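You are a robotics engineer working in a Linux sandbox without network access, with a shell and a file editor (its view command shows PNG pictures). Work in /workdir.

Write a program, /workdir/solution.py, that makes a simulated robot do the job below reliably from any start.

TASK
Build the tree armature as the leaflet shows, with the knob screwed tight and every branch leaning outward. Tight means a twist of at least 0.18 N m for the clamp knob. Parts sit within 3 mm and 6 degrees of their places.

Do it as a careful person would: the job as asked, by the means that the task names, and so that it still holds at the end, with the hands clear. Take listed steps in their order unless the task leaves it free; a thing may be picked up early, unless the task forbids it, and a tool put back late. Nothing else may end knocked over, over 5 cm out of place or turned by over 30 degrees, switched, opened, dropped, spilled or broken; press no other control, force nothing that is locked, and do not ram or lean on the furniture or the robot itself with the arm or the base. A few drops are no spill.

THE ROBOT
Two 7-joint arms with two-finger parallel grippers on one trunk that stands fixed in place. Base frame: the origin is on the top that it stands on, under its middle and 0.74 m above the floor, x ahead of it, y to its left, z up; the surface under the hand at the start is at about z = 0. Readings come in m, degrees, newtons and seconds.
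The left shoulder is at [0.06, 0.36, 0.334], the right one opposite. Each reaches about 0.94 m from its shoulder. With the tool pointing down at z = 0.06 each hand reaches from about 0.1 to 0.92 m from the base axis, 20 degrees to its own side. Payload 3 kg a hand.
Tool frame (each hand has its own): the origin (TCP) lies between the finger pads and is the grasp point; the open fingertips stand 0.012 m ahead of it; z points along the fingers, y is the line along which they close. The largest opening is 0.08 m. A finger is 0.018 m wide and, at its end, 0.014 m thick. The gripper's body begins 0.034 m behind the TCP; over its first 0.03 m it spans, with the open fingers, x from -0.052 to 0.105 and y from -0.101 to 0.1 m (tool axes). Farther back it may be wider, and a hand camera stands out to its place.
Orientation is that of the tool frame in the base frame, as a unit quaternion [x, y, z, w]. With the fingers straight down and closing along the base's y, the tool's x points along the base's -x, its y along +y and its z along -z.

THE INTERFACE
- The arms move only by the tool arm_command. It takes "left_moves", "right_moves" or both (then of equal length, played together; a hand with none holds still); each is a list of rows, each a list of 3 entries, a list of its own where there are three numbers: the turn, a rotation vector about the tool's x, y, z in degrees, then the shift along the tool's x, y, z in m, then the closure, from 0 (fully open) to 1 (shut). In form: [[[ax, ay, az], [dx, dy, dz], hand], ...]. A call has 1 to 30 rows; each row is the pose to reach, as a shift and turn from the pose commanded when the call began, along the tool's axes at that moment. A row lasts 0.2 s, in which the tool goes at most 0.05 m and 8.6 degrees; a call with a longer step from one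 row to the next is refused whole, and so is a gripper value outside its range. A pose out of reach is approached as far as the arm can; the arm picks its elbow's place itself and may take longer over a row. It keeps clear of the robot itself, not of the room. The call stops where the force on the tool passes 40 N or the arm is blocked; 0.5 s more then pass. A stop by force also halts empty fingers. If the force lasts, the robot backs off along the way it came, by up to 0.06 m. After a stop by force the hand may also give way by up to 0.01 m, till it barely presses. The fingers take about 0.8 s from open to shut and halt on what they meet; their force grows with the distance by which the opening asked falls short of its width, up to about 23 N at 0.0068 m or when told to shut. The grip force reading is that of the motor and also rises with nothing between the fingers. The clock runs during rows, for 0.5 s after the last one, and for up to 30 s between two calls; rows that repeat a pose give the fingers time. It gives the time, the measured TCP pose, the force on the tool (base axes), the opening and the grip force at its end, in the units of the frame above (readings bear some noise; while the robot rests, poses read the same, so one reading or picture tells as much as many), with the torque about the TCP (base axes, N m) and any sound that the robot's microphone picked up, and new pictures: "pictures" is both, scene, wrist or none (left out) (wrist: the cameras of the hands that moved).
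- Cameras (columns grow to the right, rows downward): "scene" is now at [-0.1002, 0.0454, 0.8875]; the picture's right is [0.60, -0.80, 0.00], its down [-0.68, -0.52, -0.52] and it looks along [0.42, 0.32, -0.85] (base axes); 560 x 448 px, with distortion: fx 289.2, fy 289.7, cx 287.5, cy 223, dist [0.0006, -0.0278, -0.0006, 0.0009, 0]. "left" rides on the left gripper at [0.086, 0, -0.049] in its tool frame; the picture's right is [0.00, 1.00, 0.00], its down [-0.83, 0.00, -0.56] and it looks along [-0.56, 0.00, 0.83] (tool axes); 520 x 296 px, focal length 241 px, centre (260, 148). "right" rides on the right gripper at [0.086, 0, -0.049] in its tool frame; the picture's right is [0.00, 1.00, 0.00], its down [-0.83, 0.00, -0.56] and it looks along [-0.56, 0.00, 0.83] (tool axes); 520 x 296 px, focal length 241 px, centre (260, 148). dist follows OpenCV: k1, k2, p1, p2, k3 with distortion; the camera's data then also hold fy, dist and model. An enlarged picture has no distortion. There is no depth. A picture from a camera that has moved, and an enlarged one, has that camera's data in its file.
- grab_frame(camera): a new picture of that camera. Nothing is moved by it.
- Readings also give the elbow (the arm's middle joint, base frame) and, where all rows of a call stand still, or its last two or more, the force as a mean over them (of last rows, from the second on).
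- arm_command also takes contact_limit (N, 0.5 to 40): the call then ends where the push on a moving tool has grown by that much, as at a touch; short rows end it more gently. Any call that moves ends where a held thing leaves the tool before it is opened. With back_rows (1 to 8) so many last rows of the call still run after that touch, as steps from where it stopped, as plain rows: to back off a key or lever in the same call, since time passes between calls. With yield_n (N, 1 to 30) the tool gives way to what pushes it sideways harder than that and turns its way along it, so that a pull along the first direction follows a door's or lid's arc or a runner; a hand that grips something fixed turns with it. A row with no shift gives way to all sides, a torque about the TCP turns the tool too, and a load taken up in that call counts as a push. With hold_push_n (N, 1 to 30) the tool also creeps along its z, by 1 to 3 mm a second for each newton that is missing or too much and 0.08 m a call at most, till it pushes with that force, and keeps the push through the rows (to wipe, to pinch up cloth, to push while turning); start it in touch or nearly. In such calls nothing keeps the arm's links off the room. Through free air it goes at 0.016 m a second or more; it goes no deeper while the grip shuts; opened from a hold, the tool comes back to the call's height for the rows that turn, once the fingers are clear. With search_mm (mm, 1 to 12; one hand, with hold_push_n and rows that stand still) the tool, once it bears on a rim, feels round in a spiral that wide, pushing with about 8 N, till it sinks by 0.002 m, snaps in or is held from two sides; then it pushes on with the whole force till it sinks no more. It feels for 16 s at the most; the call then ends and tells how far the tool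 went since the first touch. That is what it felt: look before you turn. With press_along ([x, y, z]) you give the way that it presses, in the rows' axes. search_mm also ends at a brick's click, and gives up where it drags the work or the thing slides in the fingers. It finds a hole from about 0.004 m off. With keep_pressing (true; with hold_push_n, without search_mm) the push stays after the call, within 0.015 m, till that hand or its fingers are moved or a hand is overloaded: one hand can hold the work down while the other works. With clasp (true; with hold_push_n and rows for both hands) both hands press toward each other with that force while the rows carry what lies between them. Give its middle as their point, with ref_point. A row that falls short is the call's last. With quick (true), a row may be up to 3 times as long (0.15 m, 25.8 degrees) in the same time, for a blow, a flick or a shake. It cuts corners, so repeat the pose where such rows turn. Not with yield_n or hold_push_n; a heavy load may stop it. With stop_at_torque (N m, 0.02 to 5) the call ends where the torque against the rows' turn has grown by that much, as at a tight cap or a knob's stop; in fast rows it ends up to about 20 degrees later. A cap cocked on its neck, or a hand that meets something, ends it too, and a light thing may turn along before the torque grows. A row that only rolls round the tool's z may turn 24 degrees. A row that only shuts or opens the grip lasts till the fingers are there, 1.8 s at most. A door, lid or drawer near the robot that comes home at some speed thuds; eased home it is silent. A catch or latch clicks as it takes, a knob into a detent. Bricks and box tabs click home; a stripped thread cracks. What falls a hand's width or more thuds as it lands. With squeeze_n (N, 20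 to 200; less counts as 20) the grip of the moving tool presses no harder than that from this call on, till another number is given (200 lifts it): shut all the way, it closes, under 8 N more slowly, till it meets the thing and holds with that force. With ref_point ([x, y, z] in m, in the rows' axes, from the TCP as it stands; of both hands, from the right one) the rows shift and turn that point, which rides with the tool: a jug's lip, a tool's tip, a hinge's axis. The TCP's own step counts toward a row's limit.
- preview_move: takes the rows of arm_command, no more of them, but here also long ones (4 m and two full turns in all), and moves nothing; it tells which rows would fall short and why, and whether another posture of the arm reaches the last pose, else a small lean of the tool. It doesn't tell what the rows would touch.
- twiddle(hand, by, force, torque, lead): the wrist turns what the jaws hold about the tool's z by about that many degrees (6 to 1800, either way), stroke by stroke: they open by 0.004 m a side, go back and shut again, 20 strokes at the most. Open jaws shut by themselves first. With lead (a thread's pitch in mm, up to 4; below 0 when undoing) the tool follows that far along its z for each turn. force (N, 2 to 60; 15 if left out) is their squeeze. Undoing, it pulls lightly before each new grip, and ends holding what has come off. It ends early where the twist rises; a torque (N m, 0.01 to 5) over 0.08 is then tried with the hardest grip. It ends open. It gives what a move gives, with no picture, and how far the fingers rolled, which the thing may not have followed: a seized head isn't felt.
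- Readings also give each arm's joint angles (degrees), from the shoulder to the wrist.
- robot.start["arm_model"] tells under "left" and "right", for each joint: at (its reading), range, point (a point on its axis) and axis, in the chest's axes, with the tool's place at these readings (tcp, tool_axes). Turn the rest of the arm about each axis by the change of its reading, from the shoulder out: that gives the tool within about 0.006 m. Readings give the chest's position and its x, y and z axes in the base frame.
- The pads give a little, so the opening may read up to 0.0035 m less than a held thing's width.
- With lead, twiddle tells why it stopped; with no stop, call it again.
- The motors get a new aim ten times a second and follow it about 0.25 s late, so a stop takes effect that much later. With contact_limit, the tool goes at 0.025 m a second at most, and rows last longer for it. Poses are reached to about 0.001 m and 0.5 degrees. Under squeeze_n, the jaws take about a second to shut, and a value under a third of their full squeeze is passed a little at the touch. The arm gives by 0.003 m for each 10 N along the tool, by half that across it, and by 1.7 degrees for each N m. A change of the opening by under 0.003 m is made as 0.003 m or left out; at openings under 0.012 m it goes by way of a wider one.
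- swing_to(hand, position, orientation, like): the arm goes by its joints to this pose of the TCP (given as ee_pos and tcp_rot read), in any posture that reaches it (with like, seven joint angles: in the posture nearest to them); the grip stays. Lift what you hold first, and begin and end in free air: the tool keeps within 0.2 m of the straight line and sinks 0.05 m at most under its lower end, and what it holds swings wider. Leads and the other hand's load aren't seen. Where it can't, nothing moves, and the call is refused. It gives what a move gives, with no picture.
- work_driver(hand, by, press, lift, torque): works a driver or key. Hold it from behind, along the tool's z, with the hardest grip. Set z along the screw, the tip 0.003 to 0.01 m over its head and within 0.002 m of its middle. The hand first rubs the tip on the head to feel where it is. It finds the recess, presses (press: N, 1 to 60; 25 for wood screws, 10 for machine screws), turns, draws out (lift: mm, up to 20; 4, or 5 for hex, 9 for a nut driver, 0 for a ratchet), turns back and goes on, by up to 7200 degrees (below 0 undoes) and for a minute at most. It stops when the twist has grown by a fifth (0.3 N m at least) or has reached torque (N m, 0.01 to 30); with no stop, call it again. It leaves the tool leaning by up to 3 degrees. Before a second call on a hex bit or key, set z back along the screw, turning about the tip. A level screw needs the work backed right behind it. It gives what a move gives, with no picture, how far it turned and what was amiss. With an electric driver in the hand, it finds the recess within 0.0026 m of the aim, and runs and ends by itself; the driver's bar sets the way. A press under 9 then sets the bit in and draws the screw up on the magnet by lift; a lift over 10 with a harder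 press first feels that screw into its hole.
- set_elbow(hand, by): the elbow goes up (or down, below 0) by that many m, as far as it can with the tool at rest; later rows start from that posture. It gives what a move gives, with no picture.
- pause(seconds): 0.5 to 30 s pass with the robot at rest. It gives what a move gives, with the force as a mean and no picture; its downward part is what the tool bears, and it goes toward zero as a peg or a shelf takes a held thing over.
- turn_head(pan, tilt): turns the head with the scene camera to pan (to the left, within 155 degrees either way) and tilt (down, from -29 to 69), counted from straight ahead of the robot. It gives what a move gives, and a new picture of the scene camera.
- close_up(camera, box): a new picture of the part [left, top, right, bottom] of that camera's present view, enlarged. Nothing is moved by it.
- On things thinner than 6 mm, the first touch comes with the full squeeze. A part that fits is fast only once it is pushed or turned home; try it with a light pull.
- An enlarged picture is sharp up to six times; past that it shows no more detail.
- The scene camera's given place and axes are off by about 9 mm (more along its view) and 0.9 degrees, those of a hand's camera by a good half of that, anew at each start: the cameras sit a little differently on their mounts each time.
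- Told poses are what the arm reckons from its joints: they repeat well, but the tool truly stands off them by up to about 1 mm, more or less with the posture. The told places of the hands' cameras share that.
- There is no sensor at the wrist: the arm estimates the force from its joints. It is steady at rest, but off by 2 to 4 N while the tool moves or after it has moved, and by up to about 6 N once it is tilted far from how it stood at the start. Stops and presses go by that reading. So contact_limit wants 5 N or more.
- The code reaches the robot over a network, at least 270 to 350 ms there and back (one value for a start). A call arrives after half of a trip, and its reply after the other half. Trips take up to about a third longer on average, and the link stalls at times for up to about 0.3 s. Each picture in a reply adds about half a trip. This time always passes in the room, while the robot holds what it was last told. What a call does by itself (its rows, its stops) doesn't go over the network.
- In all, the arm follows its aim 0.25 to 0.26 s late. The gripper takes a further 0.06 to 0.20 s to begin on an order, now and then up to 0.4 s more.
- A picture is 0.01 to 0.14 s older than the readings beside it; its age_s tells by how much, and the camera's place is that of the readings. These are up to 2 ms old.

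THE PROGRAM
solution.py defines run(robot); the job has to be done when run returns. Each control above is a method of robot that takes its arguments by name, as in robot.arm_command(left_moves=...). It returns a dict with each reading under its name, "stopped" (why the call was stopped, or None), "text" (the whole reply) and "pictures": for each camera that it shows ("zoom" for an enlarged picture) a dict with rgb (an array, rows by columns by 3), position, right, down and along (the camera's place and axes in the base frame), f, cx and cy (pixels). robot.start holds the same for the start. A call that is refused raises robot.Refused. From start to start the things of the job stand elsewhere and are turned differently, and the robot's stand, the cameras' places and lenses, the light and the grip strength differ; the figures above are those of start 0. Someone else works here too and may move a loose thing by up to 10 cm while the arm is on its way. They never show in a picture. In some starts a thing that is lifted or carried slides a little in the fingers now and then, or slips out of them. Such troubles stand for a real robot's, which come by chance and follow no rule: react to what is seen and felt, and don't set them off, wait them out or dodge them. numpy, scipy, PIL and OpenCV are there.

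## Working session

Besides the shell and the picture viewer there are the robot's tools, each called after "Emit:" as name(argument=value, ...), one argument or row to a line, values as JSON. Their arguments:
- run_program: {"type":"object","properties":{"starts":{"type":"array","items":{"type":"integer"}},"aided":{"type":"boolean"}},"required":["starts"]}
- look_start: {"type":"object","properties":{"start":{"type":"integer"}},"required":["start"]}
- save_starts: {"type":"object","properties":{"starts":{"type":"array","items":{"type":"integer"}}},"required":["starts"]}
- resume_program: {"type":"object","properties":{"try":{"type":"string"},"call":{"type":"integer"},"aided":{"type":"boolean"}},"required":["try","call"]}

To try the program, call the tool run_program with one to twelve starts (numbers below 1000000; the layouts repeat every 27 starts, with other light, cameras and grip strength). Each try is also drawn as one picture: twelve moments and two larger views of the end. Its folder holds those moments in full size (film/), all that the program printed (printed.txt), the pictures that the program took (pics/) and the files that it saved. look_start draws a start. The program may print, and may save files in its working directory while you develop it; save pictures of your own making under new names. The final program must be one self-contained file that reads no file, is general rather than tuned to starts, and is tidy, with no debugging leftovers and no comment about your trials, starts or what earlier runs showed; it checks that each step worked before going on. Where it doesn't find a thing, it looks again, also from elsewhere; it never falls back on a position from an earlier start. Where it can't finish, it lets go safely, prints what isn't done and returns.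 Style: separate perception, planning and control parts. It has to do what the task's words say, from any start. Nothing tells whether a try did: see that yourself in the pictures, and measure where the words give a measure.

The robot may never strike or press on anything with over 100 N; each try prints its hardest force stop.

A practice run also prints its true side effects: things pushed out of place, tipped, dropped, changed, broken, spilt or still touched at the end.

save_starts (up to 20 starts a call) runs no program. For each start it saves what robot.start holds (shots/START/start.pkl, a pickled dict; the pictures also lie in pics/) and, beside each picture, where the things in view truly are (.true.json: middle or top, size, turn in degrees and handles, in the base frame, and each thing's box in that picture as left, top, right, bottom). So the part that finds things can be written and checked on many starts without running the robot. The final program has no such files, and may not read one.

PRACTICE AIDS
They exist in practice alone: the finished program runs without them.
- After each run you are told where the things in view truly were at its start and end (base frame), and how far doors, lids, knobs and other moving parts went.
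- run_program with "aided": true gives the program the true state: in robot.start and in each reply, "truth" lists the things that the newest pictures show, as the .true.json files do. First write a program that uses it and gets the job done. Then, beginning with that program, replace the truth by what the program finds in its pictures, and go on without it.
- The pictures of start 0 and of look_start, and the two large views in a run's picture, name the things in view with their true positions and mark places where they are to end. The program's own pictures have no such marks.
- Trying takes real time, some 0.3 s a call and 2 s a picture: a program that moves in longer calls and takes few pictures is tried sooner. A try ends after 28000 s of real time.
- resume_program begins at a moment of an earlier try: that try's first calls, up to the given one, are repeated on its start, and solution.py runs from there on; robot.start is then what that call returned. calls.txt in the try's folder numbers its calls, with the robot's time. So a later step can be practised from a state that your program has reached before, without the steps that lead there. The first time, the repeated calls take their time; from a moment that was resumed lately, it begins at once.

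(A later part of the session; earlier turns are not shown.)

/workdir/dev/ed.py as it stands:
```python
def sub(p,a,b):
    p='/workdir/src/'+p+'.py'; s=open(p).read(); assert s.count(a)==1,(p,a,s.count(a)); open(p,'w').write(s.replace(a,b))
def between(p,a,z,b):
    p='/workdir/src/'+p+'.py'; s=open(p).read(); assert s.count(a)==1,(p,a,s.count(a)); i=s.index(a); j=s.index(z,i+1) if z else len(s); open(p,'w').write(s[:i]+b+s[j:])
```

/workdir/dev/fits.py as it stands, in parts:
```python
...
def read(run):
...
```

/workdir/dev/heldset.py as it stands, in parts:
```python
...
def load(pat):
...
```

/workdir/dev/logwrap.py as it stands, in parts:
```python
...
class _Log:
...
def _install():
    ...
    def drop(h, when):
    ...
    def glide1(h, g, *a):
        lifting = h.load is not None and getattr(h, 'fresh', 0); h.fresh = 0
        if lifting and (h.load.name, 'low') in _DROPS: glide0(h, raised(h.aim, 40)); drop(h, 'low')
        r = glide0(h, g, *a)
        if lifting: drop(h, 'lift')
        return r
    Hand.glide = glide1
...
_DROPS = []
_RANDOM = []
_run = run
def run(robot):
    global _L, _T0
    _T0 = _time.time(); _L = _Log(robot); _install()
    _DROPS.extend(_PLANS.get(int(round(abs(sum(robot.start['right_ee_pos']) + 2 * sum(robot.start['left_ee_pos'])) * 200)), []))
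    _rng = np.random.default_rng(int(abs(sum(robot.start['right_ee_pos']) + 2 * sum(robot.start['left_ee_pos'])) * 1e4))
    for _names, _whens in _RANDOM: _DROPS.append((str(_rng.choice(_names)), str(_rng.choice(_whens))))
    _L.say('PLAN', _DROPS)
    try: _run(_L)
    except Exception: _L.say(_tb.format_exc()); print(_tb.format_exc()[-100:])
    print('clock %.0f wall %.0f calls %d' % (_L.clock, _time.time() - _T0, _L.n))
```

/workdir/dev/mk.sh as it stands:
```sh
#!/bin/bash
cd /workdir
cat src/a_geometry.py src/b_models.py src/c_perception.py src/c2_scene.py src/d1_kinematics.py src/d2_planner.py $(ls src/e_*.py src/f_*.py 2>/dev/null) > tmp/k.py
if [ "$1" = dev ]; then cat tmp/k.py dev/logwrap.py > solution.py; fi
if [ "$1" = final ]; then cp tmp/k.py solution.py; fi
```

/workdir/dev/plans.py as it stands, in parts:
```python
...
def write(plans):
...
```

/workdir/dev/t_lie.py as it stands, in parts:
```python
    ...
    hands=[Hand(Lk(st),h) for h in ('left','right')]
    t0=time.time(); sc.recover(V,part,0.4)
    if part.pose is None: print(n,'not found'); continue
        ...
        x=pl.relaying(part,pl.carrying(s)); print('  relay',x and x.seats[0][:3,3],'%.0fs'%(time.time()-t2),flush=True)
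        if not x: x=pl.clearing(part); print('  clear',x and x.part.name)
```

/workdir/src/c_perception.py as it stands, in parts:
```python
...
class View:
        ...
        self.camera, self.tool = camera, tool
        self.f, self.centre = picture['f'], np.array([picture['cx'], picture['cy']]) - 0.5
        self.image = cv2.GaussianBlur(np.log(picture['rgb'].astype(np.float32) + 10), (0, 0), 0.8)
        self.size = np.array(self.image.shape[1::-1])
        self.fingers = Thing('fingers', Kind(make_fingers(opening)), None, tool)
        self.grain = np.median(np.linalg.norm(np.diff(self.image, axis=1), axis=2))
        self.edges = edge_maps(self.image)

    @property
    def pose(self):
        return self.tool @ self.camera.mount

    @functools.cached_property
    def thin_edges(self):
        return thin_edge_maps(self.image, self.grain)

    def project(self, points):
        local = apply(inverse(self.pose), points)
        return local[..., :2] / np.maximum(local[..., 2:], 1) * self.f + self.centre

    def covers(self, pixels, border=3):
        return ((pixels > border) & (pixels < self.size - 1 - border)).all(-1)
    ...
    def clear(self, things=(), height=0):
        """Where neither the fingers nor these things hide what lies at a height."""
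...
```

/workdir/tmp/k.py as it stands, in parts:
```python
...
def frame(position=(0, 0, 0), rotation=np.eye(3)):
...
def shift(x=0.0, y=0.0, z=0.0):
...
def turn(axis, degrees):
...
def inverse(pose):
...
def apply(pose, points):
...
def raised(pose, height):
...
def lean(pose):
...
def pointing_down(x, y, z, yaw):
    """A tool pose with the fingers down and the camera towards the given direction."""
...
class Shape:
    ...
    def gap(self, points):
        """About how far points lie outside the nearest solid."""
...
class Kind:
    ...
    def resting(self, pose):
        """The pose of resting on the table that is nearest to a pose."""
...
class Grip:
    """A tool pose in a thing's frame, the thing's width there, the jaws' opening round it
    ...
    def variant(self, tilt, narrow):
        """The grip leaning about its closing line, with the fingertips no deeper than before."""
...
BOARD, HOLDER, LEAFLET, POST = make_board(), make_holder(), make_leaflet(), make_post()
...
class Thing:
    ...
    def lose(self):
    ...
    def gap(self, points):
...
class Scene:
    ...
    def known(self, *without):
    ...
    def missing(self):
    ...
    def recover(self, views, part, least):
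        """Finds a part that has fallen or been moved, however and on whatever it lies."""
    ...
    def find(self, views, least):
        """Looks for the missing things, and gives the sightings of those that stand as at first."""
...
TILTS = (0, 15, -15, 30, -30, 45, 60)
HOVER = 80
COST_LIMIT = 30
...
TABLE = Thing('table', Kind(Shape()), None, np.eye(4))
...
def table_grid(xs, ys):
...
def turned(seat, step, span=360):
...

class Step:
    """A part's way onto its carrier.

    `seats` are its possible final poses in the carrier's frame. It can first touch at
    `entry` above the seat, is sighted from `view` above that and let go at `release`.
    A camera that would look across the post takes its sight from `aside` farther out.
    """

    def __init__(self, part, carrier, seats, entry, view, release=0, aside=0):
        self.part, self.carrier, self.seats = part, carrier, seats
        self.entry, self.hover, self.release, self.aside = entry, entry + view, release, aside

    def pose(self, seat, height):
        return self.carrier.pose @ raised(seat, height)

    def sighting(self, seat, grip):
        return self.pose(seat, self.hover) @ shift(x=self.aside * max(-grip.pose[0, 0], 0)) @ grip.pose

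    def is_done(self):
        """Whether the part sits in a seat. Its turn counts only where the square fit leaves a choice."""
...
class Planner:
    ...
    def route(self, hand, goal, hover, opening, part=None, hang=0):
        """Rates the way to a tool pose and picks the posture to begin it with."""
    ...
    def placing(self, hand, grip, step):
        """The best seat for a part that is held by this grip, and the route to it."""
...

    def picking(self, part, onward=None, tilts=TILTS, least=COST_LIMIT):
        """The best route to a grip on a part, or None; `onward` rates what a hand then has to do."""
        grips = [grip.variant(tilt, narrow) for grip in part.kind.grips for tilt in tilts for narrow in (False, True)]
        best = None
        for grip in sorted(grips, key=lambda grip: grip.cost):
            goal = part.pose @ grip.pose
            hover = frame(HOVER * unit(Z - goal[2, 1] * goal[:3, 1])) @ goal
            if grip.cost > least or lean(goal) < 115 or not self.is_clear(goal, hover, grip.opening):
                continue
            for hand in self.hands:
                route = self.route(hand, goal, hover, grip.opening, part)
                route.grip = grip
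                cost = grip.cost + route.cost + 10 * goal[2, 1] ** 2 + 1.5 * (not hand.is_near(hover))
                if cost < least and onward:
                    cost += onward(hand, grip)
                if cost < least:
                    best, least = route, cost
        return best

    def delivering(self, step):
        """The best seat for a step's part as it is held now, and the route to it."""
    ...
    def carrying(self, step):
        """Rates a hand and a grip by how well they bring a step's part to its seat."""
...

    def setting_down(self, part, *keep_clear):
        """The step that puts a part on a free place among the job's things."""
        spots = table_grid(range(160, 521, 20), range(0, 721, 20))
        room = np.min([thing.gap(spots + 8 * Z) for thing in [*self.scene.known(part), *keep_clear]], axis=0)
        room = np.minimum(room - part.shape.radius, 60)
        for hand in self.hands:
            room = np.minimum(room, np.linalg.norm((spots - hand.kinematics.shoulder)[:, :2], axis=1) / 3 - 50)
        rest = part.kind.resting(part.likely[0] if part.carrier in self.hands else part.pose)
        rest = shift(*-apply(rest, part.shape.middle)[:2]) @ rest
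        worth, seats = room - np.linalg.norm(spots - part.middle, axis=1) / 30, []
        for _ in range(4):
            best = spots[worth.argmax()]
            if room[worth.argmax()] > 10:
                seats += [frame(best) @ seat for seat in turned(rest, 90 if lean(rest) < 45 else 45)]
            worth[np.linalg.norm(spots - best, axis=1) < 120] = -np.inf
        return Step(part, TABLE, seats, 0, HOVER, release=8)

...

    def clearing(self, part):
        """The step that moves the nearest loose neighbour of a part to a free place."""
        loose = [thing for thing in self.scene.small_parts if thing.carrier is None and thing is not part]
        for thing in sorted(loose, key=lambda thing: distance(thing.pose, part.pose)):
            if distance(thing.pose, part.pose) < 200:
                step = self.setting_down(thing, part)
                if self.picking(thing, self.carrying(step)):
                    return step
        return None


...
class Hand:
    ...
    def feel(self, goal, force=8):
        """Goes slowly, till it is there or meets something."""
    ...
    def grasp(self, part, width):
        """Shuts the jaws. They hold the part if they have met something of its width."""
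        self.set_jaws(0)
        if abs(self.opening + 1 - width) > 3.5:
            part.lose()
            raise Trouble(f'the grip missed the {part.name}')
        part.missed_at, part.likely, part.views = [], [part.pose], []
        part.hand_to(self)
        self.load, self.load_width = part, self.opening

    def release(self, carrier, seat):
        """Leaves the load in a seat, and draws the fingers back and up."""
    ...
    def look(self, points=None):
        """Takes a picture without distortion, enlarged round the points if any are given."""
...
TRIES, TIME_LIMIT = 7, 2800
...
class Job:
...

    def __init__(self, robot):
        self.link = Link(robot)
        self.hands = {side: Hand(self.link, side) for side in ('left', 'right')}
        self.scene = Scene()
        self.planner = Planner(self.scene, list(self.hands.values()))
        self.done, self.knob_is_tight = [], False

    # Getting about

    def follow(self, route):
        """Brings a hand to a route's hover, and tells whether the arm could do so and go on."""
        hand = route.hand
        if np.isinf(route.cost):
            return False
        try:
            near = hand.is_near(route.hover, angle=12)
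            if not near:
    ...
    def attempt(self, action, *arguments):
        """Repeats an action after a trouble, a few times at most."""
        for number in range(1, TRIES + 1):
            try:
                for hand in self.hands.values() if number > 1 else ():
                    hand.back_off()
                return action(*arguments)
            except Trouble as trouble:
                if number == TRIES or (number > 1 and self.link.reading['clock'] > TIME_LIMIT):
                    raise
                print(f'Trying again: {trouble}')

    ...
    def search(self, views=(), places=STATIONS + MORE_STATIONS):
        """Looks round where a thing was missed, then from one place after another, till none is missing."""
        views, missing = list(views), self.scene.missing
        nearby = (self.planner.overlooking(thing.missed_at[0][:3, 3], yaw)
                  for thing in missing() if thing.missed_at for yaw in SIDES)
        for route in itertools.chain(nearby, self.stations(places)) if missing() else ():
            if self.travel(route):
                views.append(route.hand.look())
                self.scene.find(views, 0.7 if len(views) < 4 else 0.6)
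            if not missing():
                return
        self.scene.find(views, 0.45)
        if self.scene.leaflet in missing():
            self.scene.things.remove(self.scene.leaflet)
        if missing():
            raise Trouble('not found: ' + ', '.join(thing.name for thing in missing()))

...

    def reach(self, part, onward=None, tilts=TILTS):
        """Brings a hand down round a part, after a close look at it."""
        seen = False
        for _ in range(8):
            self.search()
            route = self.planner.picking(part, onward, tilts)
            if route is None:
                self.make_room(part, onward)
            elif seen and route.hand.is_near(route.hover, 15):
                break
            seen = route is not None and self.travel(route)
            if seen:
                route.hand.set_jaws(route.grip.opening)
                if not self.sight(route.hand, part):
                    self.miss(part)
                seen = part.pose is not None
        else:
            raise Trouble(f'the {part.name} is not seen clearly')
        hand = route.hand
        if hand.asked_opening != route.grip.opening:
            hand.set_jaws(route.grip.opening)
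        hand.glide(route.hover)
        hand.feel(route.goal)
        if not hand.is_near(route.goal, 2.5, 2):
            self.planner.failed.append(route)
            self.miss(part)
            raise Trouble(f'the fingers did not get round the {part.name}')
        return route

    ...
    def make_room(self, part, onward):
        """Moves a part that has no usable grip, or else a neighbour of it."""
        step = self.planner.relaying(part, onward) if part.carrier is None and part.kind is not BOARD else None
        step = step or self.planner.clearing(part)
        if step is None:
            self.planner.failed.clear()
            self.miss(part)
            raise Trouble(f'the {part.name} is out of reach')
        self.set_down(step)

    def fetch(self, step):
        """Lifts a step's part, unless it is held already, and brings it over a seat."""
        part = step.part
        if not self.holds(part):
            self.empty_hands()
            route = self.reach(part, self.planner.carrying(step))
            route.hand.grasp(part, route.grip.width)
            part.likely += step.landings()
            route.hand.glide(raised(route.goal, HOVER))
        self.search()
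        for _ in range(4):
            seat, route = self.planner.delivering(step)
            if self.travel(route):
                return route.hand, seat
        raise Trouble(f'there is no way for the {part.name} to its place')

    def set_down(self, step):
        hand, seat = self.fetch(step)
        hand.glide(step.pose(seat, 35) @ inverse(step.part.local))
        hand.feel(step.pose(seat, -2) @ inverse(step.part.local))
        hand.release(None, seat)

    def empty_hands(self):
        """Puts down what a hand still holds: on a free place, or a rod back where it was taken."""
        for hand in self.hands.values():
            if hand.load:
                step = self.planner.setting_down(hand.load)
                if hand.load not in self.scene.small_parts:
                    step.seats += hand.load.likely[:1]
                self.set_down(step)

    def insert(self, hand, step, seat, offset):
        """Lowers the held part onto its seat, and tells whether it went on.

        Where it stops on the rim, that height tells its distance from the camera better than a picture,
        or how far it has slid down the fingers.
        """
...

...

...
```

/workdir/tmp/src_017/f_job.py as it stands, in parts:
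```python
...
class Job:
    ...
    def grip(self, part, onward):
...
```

```bash
cd /workdir/dev; python - <<'E'
from ed import *
sub('d2_planner','''    def picking(self, part, onward=None, tilts=TILTS, least=COST_LIMIT):
        """The best route to a grip on a part, or None; `onward` rates what a hand then has to do."""
        grips = [grip.variant(tilt, narrow) for grip in part.kind.grips for tilt in tilts for narrow in (False, True)]
        best = None
''','''    def picking(self, part, onward=None, tilts=TILTS, least=COST_LIMIT, rough=False):
        """The best route to a grip on a part, or None; `onward` rates what a hand then has to do."""
        grips = rough_grips(part) if rough else part.kind.grips
        grips = [grip.variant(tilt, narrow) for grip in grips for tilt in tilts for narrow in (False, True)]
        best = None
''')
sub('d2_planner','''class Step:
    """A part's way onto its carrier.
''','''def rough_grips(rod):
    """Grips from above, anywhere along a rod and however it leans. It will turn in them."""
    spine, width = apply(rod.pose, rod.kind.inside), rod.kind.grips[0].width
    grips = []
    for point, way in zip(spine, np.gradient(spine, axis=0)):
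        yaw, cost = np.degrees(np.arctan2(way[1], way[0])), np.linalg.norm(point - rod.middle) / 15
        for side, height in itertools.product((0, 180), (3, 15 - width / 2)):
            pose = inverse(rod.pose) @ pointing_down(*point + height * Z, yaw + side)
            grips.append(Grip(pose, 1.15 * width, cost + height / 4, width + 17))
    return grips


class Step:
    """A part's way onto its carrier.
''')
between('d2_planner','''    def setting_down(self''','''    def clearing(''','''    def setting_down(self, part, *keep_clear, rough=False):
        """The step that puts a part on a free place among the job's things; if rough, to topple there."""
        spots = table_grid(range(160, 521, 20), range(0, 721, 20))
        room = np.min([thing.gap(spots + 8 * Z) for thing in [*self.scene.known(part), *keep_clear]], axis=0)
        room = np.minimum(room - part.shape.radius, 60)
        for hand in self.hands:
            room = np.minimum(room, np.linalg.norm((spots - hand.kinematics.shoulder)[:, :2], axis=1) / 3 - 50)
        pose = part.likely[0] if part.carrier in self.hands else part.pose
        rest = raised(pose, -apply(pose, part.shape.corners)[:, 2].min()) if rough else part.kind.resting(pose)
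        rest = shift(*-apply(rest, part.shape.middle)[:2]) @ rest
        worth, seats = room - np.linalg.norm(spots - part.middle, axis=1) / (90 if rough else 30), []
        for _ in range(4):
            best = spots[worth.argmax()]
            if room[worth.argmax()] > 10:
                seats += [frame(best) @ seat for seat in turned(rest, 90 if lean(rest) < 45 else 45)]
            worth[np.linalg.norm(spots - best, axis=1) < 120] = -np.inf
        return Step(part, TABLE, seats, 0, HOVER, release=8, rough=rough)

    def relaying(self, part, onward):
        """The step that lays a part down anew, such that it can then be gripped for its way onward."""
        for least in (18, COST_LIMIT) if self.picking(part) else ():
            for seat in self.setting_down(part).seats:
                step, pose, part.pose = Step(part, TABLE, [seat], 0, HOVER, release=8), part.pose, seat
                handy = self.picking(part, onward, least=least)
                part.pose = pose
                if handy and self.picking(part, self.carrying(step)):
                    return step
        return None

    def freeing(self, rod):
        """The step that takes a rod out of an awkward place, by any grip."""
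        step = self.setting_down(rod, rough=True)
        return step if self.picking(rod, self.carrying(step), rough=True) else None

''')
sub('d2_planner','''    A camera that would look across the post takes its sight from `aside` farther out.
    """

    def __init__(self, part, carrier, seats, entry, view, release=0, aside=0):
        self.part, self.carrier, self.seats = part, carrier, seats
''','''    A camera that would look across the post takes its sight from `aside` farther out.
    If the step is `rough`, it doesn't matter how the part is gripped or how it ends.
    """

    def __init__(self, part, carrier, seats, entry, view, release=0, aside=0, rough=False):
        self.part, self.carrier, self.seats, self.rough = part, carrier, seats, rough
''')
sub('f_job','''    def reach(self, part, onward=None, tilts=TILTS):''','''    def reach(self, part, onward=None, tilts=TILTS, rough=False):''')
sub('f_job','''route = self.planner.picking(part, onward, tilts)''','''route = self.planner.picking(part, onward, tilts, rough=rough)''')
sub('f_job','''route = self.reach(part, self.planner.carrying(step))''','''route = self.reach(part, self.planner.carrying(step), rough=step.rough)''')
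sub('f_job','''        step = self.planner.relaying(part, onward) if part.carrier is None and part.kind is not BOARD else None
        step = step or self.planner.clearing(part)
''','''        loose = part.carrier is None and part.kind is not BOARD
        step = self.planner.relaying(part, onward) if loose else None
        if step is None and loose and part not in self.scene.small_parts:
            step = self.planner.freeing(part)
        step = step or self.planner.clearing(part)
''')
between('f_job','''    def set_down(self, step):''','''    def insert(''','''    def set_down(self, step):
        hand, seat = self.fetch(step)
        hand.feel(step.pose(seat, -2) @ inverse(step.part.local))
        hand.release(None, seat)
        if step.rough:
            step.part.lose()

    def empty_hands(self):
        """Puts down what a hand still holds, neatly if the grip allows it."""
        for hand in self.hands.values():
            if hand.load:
                step = self.planner.setting_down(hand.load)
                if self.planner.delivering(step)[1].cost > COST_LIMIT:
                    step = self.planner.setting_down(hand.load, rough=True)
                self.set_down(step)

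''')
sub('e_control','''        part.missed_at, part.likely, part.views''','''        part.missed_at, part.likely, part.views''')
s=open('t_lie.py').read()
s=s.replace("        if not x: x=pl.clearing","""        if not x:
            t2=time.time(); x=pl.freeing(part); r=x and pl.picking(part,pl.carrying(x),rough=True); print('  free',r and (r.hand.side,r.cost,r.grip.cost,180-lean(r.goal),r.goal[:3,3],pl.placing(r.hand,r.grip,x)[0][:3,3]),'%.0fs'%(time.time()-t2))
        if not x: x=pl.clearing""").replace("sc.recover(V,part,0.4)","sc.recover(V[:5],part,0.4)")
open('t_lie.py','w').write(s)
E
./mk.sh; python t_lie.py 020_start57_333 019_start36_1037 019_start6_382 > /tmp/o.txt & python t_lie.py 018_start7_144 019_start1_733 019_start1_951 019_start1_837 019_start0_310; wait; cat /tmp/o.txt
```

```text
018_start7_144 post [480.1 217.3  53.9] [481. 218.  54.] lean 88 rec 18s pick 2s left tilt 13 cost 4.0 + 0.3 + 3.5
019_start1_733 long branch [438.9 620.2  14.1] [439. 621.  15.] lean 71 rec 16s pick 1s left tilt 54 cost 4.0 + 1.5 + 2.5
019_start1_951 long branch [381.9 420.   19.1] [383. 419.  19.] lean 90 rec 12s pick 0s left tilt 15 cost 5.4 + 2.4 + 14.8
019_start1_837 long branch [415.7 344.7  27.1] [415. 345.  28.] lean 91 rec 13s pick 1s left tilt 17 cost 4.0 + 2.1 + 9.9
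019_start0_310 long branch [339.  719.1  18.6] [338. 721.  17.] lean 99 rec 15s pick 0s left tilt 13 cost 3.5 + 1.4 + 0.4
020_start57_333 long branch [328.8 646.4  34.2] [328. 646.  33.] lean 151 rec 18s pick 2s left tilt 62 cost 5.4 + 7.7 + 5.8
019_start36_1037 short branch [457.9 515.8  15.6] [458. 516.  16.] lean 88 rec 17s pick 1s None
  any pick ('left', 0.400251878132663, 4.964876033057851, np.float64(22.957910485427846))
  relay None 79s
  free ('left', 0.26775206199502277, np.float64(1.7252421234870865), np.float64(0.0), array([471.5, 517.3,  23.8]), array([276. ,  98.6,  26.9])) 7s
019_start6_382 long branch [472.5 138.1  25.8] [472. 138.  26.] lean 89 rec 11s pick 0s None
  any pick None
  relay None 0s
  free ('left', 7.273772996891509, np.float64(13.629848311292955), np.float64(59.999999999999986), array([448.8,  90.1,  37.8]), array([312.1, 612.3,   5.3])) 3s
```

```bash
cd /workdir/dev; python - <<'E'
from ed import *
sub('d2_planner','''        for least in (18, COST_LIMIT) if self.picking(part) else ():
            for seat in self.setting_down(part).seats:
''','''        anywhere = self.setting_down(part)
        for least in (18, COST_LIMIT) if self.picking(part, self.carrying(anywhere)) else ():
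            for seat in anywhere.seats:
''')
sub('f_job','''                views.append(route.hand.look())
                self.scene.find(views, 0.7 if len(views) < 4 else 0.6)
            if not missing():
                return
''','''                views.append(route.hand.look())
                if len(views) < 7 or len(views) % 3 == 0:
                    self.scene.find(views, 0.7 if len(views) < 4 else 0.6)
            if not missing() or self.is_late:
                break
''')
sub('f_job','''        self.scene.find(views, 0.45)
''','''        self.scene.find(views, 0.5)
''')
sub('f_job','''                if number == TRIES or (number > 1 and self.link.reading['clock'] > TIME_LIMIT):''','''                if number == TRIES or (number > 1 and self.is_late):''')
sub('f_job','''    # Getting about
''','''    @property
    def is_late(self):
        return self.link.reading['clock'] > TIME_LIMIT

    # Getting about
''')
sub('f_job','''        if step is None:
            self.planner.failed.clear()''','''        if step is None or self.is_late:
            self.planner.failed.clear()''')
s=open('logwrap.py').read()
s=s.replace("""        if lifting: drop(h, 'lift')
""","""        if lifting and (h.load.name, 'side') in _DROPS:
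            a = _RNG.uniform(0, 6.3); glide0(h, shift(9 * np.cos(a), 9 * np.sin(a), _RNG.uniform(-30, 20)) @ h.aim @ turn(Y, _RNG.uniform(-8, 8))); drop(h, 'side')
        if lifting: drop(h, 'lift')
""").replace("global _L, _T0","global _L, _T0, _RNG").replace("    _rng = np","    _RNG = _rng = np")
s=s.replace("_RANDOM = []","_RANDOM = [(['post'], ['side', 'none']), (['long branch'], ['side']), (['short branch'], ['side', 'side', 'high'])]")
open('logwrap.py','w').write(s)
E
./mk.sh dev; cat t_mock.py | head -60; time python t_mock.py 27 30
```

```text
from plot import *
import k,draw
class Fake:
    class Refused(Exception): pass
    def __init__(s,st): s.start=dict(st); s.st=dict(st); s.n=0
    def put(s,h,p):
        s.st=dict(s.st); s.st[h+'_ee_pos']=list(p[:3,3]/1000); s.st[h+'_tcp_rot']=list(Rotation.from_matrix(p[:3,:3]).as_quat()); s.st['stopped']=None
    def arm_command(s,**kw):
        for h in('left','right'):
            if h+'_moves' in kw:
                r=kw[h+'_moves']; assert len(r)<=30 or print('rows',len(r)) is None
                s.put(h,tool(s.st,h)@nudge(np.r_[1000*np.array(r[-1][1]),r[-1][0]])); s.st[h+'_grip_width']=max(0.08*(1-r[-1][2]),s.w/1000 if r[-1][2]==1 else 0)
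        return s.st
    def swing_to(s,hand,position,orientation,like):
        s.put(hand,frame(1000*np.array(position),Rotation.from_quat(orientation).as_matrix())); s.st[hand+'_joint angles']=like; s.sw=max(getattr(s,'sw',0),abs(like[2])); return s.st
    def preview_move(s,**kw): return dict(text="")
    def set_elbow(s,**kw): return s.st
    def twiddle(s,**kw): return dict(s.st,stopped='torque asked')
ims=[]
for s in sys.argv[1:]:
    t0=time.time(); st,sc=scene_of(s); st['pictures']=pickle.load(open('/workdir/shots/3/start.pkl','rb'))['pictures']
    F=Fake(st); F.w=0; job=Job(F); job.scene.__dict__.update(sc.__dict__); job.survey=job.planner.fence_in
    k.Hand.look=lambda s,p=None:1; k.Scene.refit=lambda *a,**kw:True; k.Scene.shows=lambda *a:True
    out=[]; pl=job.planner
    def reach(part,*a,_f=job.reach,**kw):
        r=_f(part,*a,**kw); F.w=r.grip.width; out.append(" %s:%s%.0f%s/%.1f"%(part.name[:3],r.hand.side[0],180-lean(r.goal),"b" if r.grip.pose[0,0]<0 and "branch" in part.name else "",r.cost)); return r
    def fetch(step,_f=job.fetch):
        h,seat=_f(step); out.append('>%.1f'%pl.placing(h,Grip(inverse(step.part.local),h.opening),step)[1].cost)
        if step.part.kind is POST: ims.append(plot(job.scene,txt=str(int(s)%27)))
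        return h,seat
    job.reach=reach; job.fetch=fetch
    try: job.build()
    except Trouble as e: out.append(' FAIL %s'%e)
    print(int(s)%27,job.scene.board.pose[:2,3],''.join(out),'%.0fs swivel %.0f'%(time.time()-t0,F.sw),flush=True)
draw.grid(ims,5)
0 [371.9 128.8]  fou:l15/0.1>0.1 boa:l30/0.0 pos:l15/0.1>0.1 lar:r0/0.2>0.2 med:r30/0.2>0.2 sma:r15/0.7>0.2 fou:l0/0.3>0.1 spa:l30/2.6>0.2 two:r0/0.4>0.0 kno:l15/0.1>0.0 kno:l0/0.0 lon:l18b/2.3>0.3 lon:l12b/1.1>0.6 lon:l3b/2.6>1.0 lon:l3b/0.0>0.1 sho:l3b/2.0>1.1 sho:l18b/0.6>0.1 33s swivel 24Traceback (most recent call last):
  File "/workdir/dev/t_mock.py", line 21, in <module>
    t0=time.time(); st,sc=scene_of(s); st['pictures']=pickle.load(open('/workdir/shots/3/start.pkl','rb'))['pictures']
                          ~~~~~~~~^^^
  File "/workdir/dev/t_plan.py", line 20, in scene_of
    L=load(f'012_start{s}'); cams,V=views_of(L); sc.calibrate(V)
  File "/workdir/dev/logs.py", line 3, in load
    if not run.startswith('/'): run=sorted(glob.glob(f'/workdir/runs/{run}*'))[0] if not glob.glob(f'/workdir/runs/{run}') else f'/workdir/runs/{run}'
                                    ~~~~~~~~~~~~~~~~~~~~~~~~~~~~~~~~~~~~~~~~~~^^^
IndexError: list index out of range

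real	0m34.022s
user	0m32.141s
sys	0m2.004s
```

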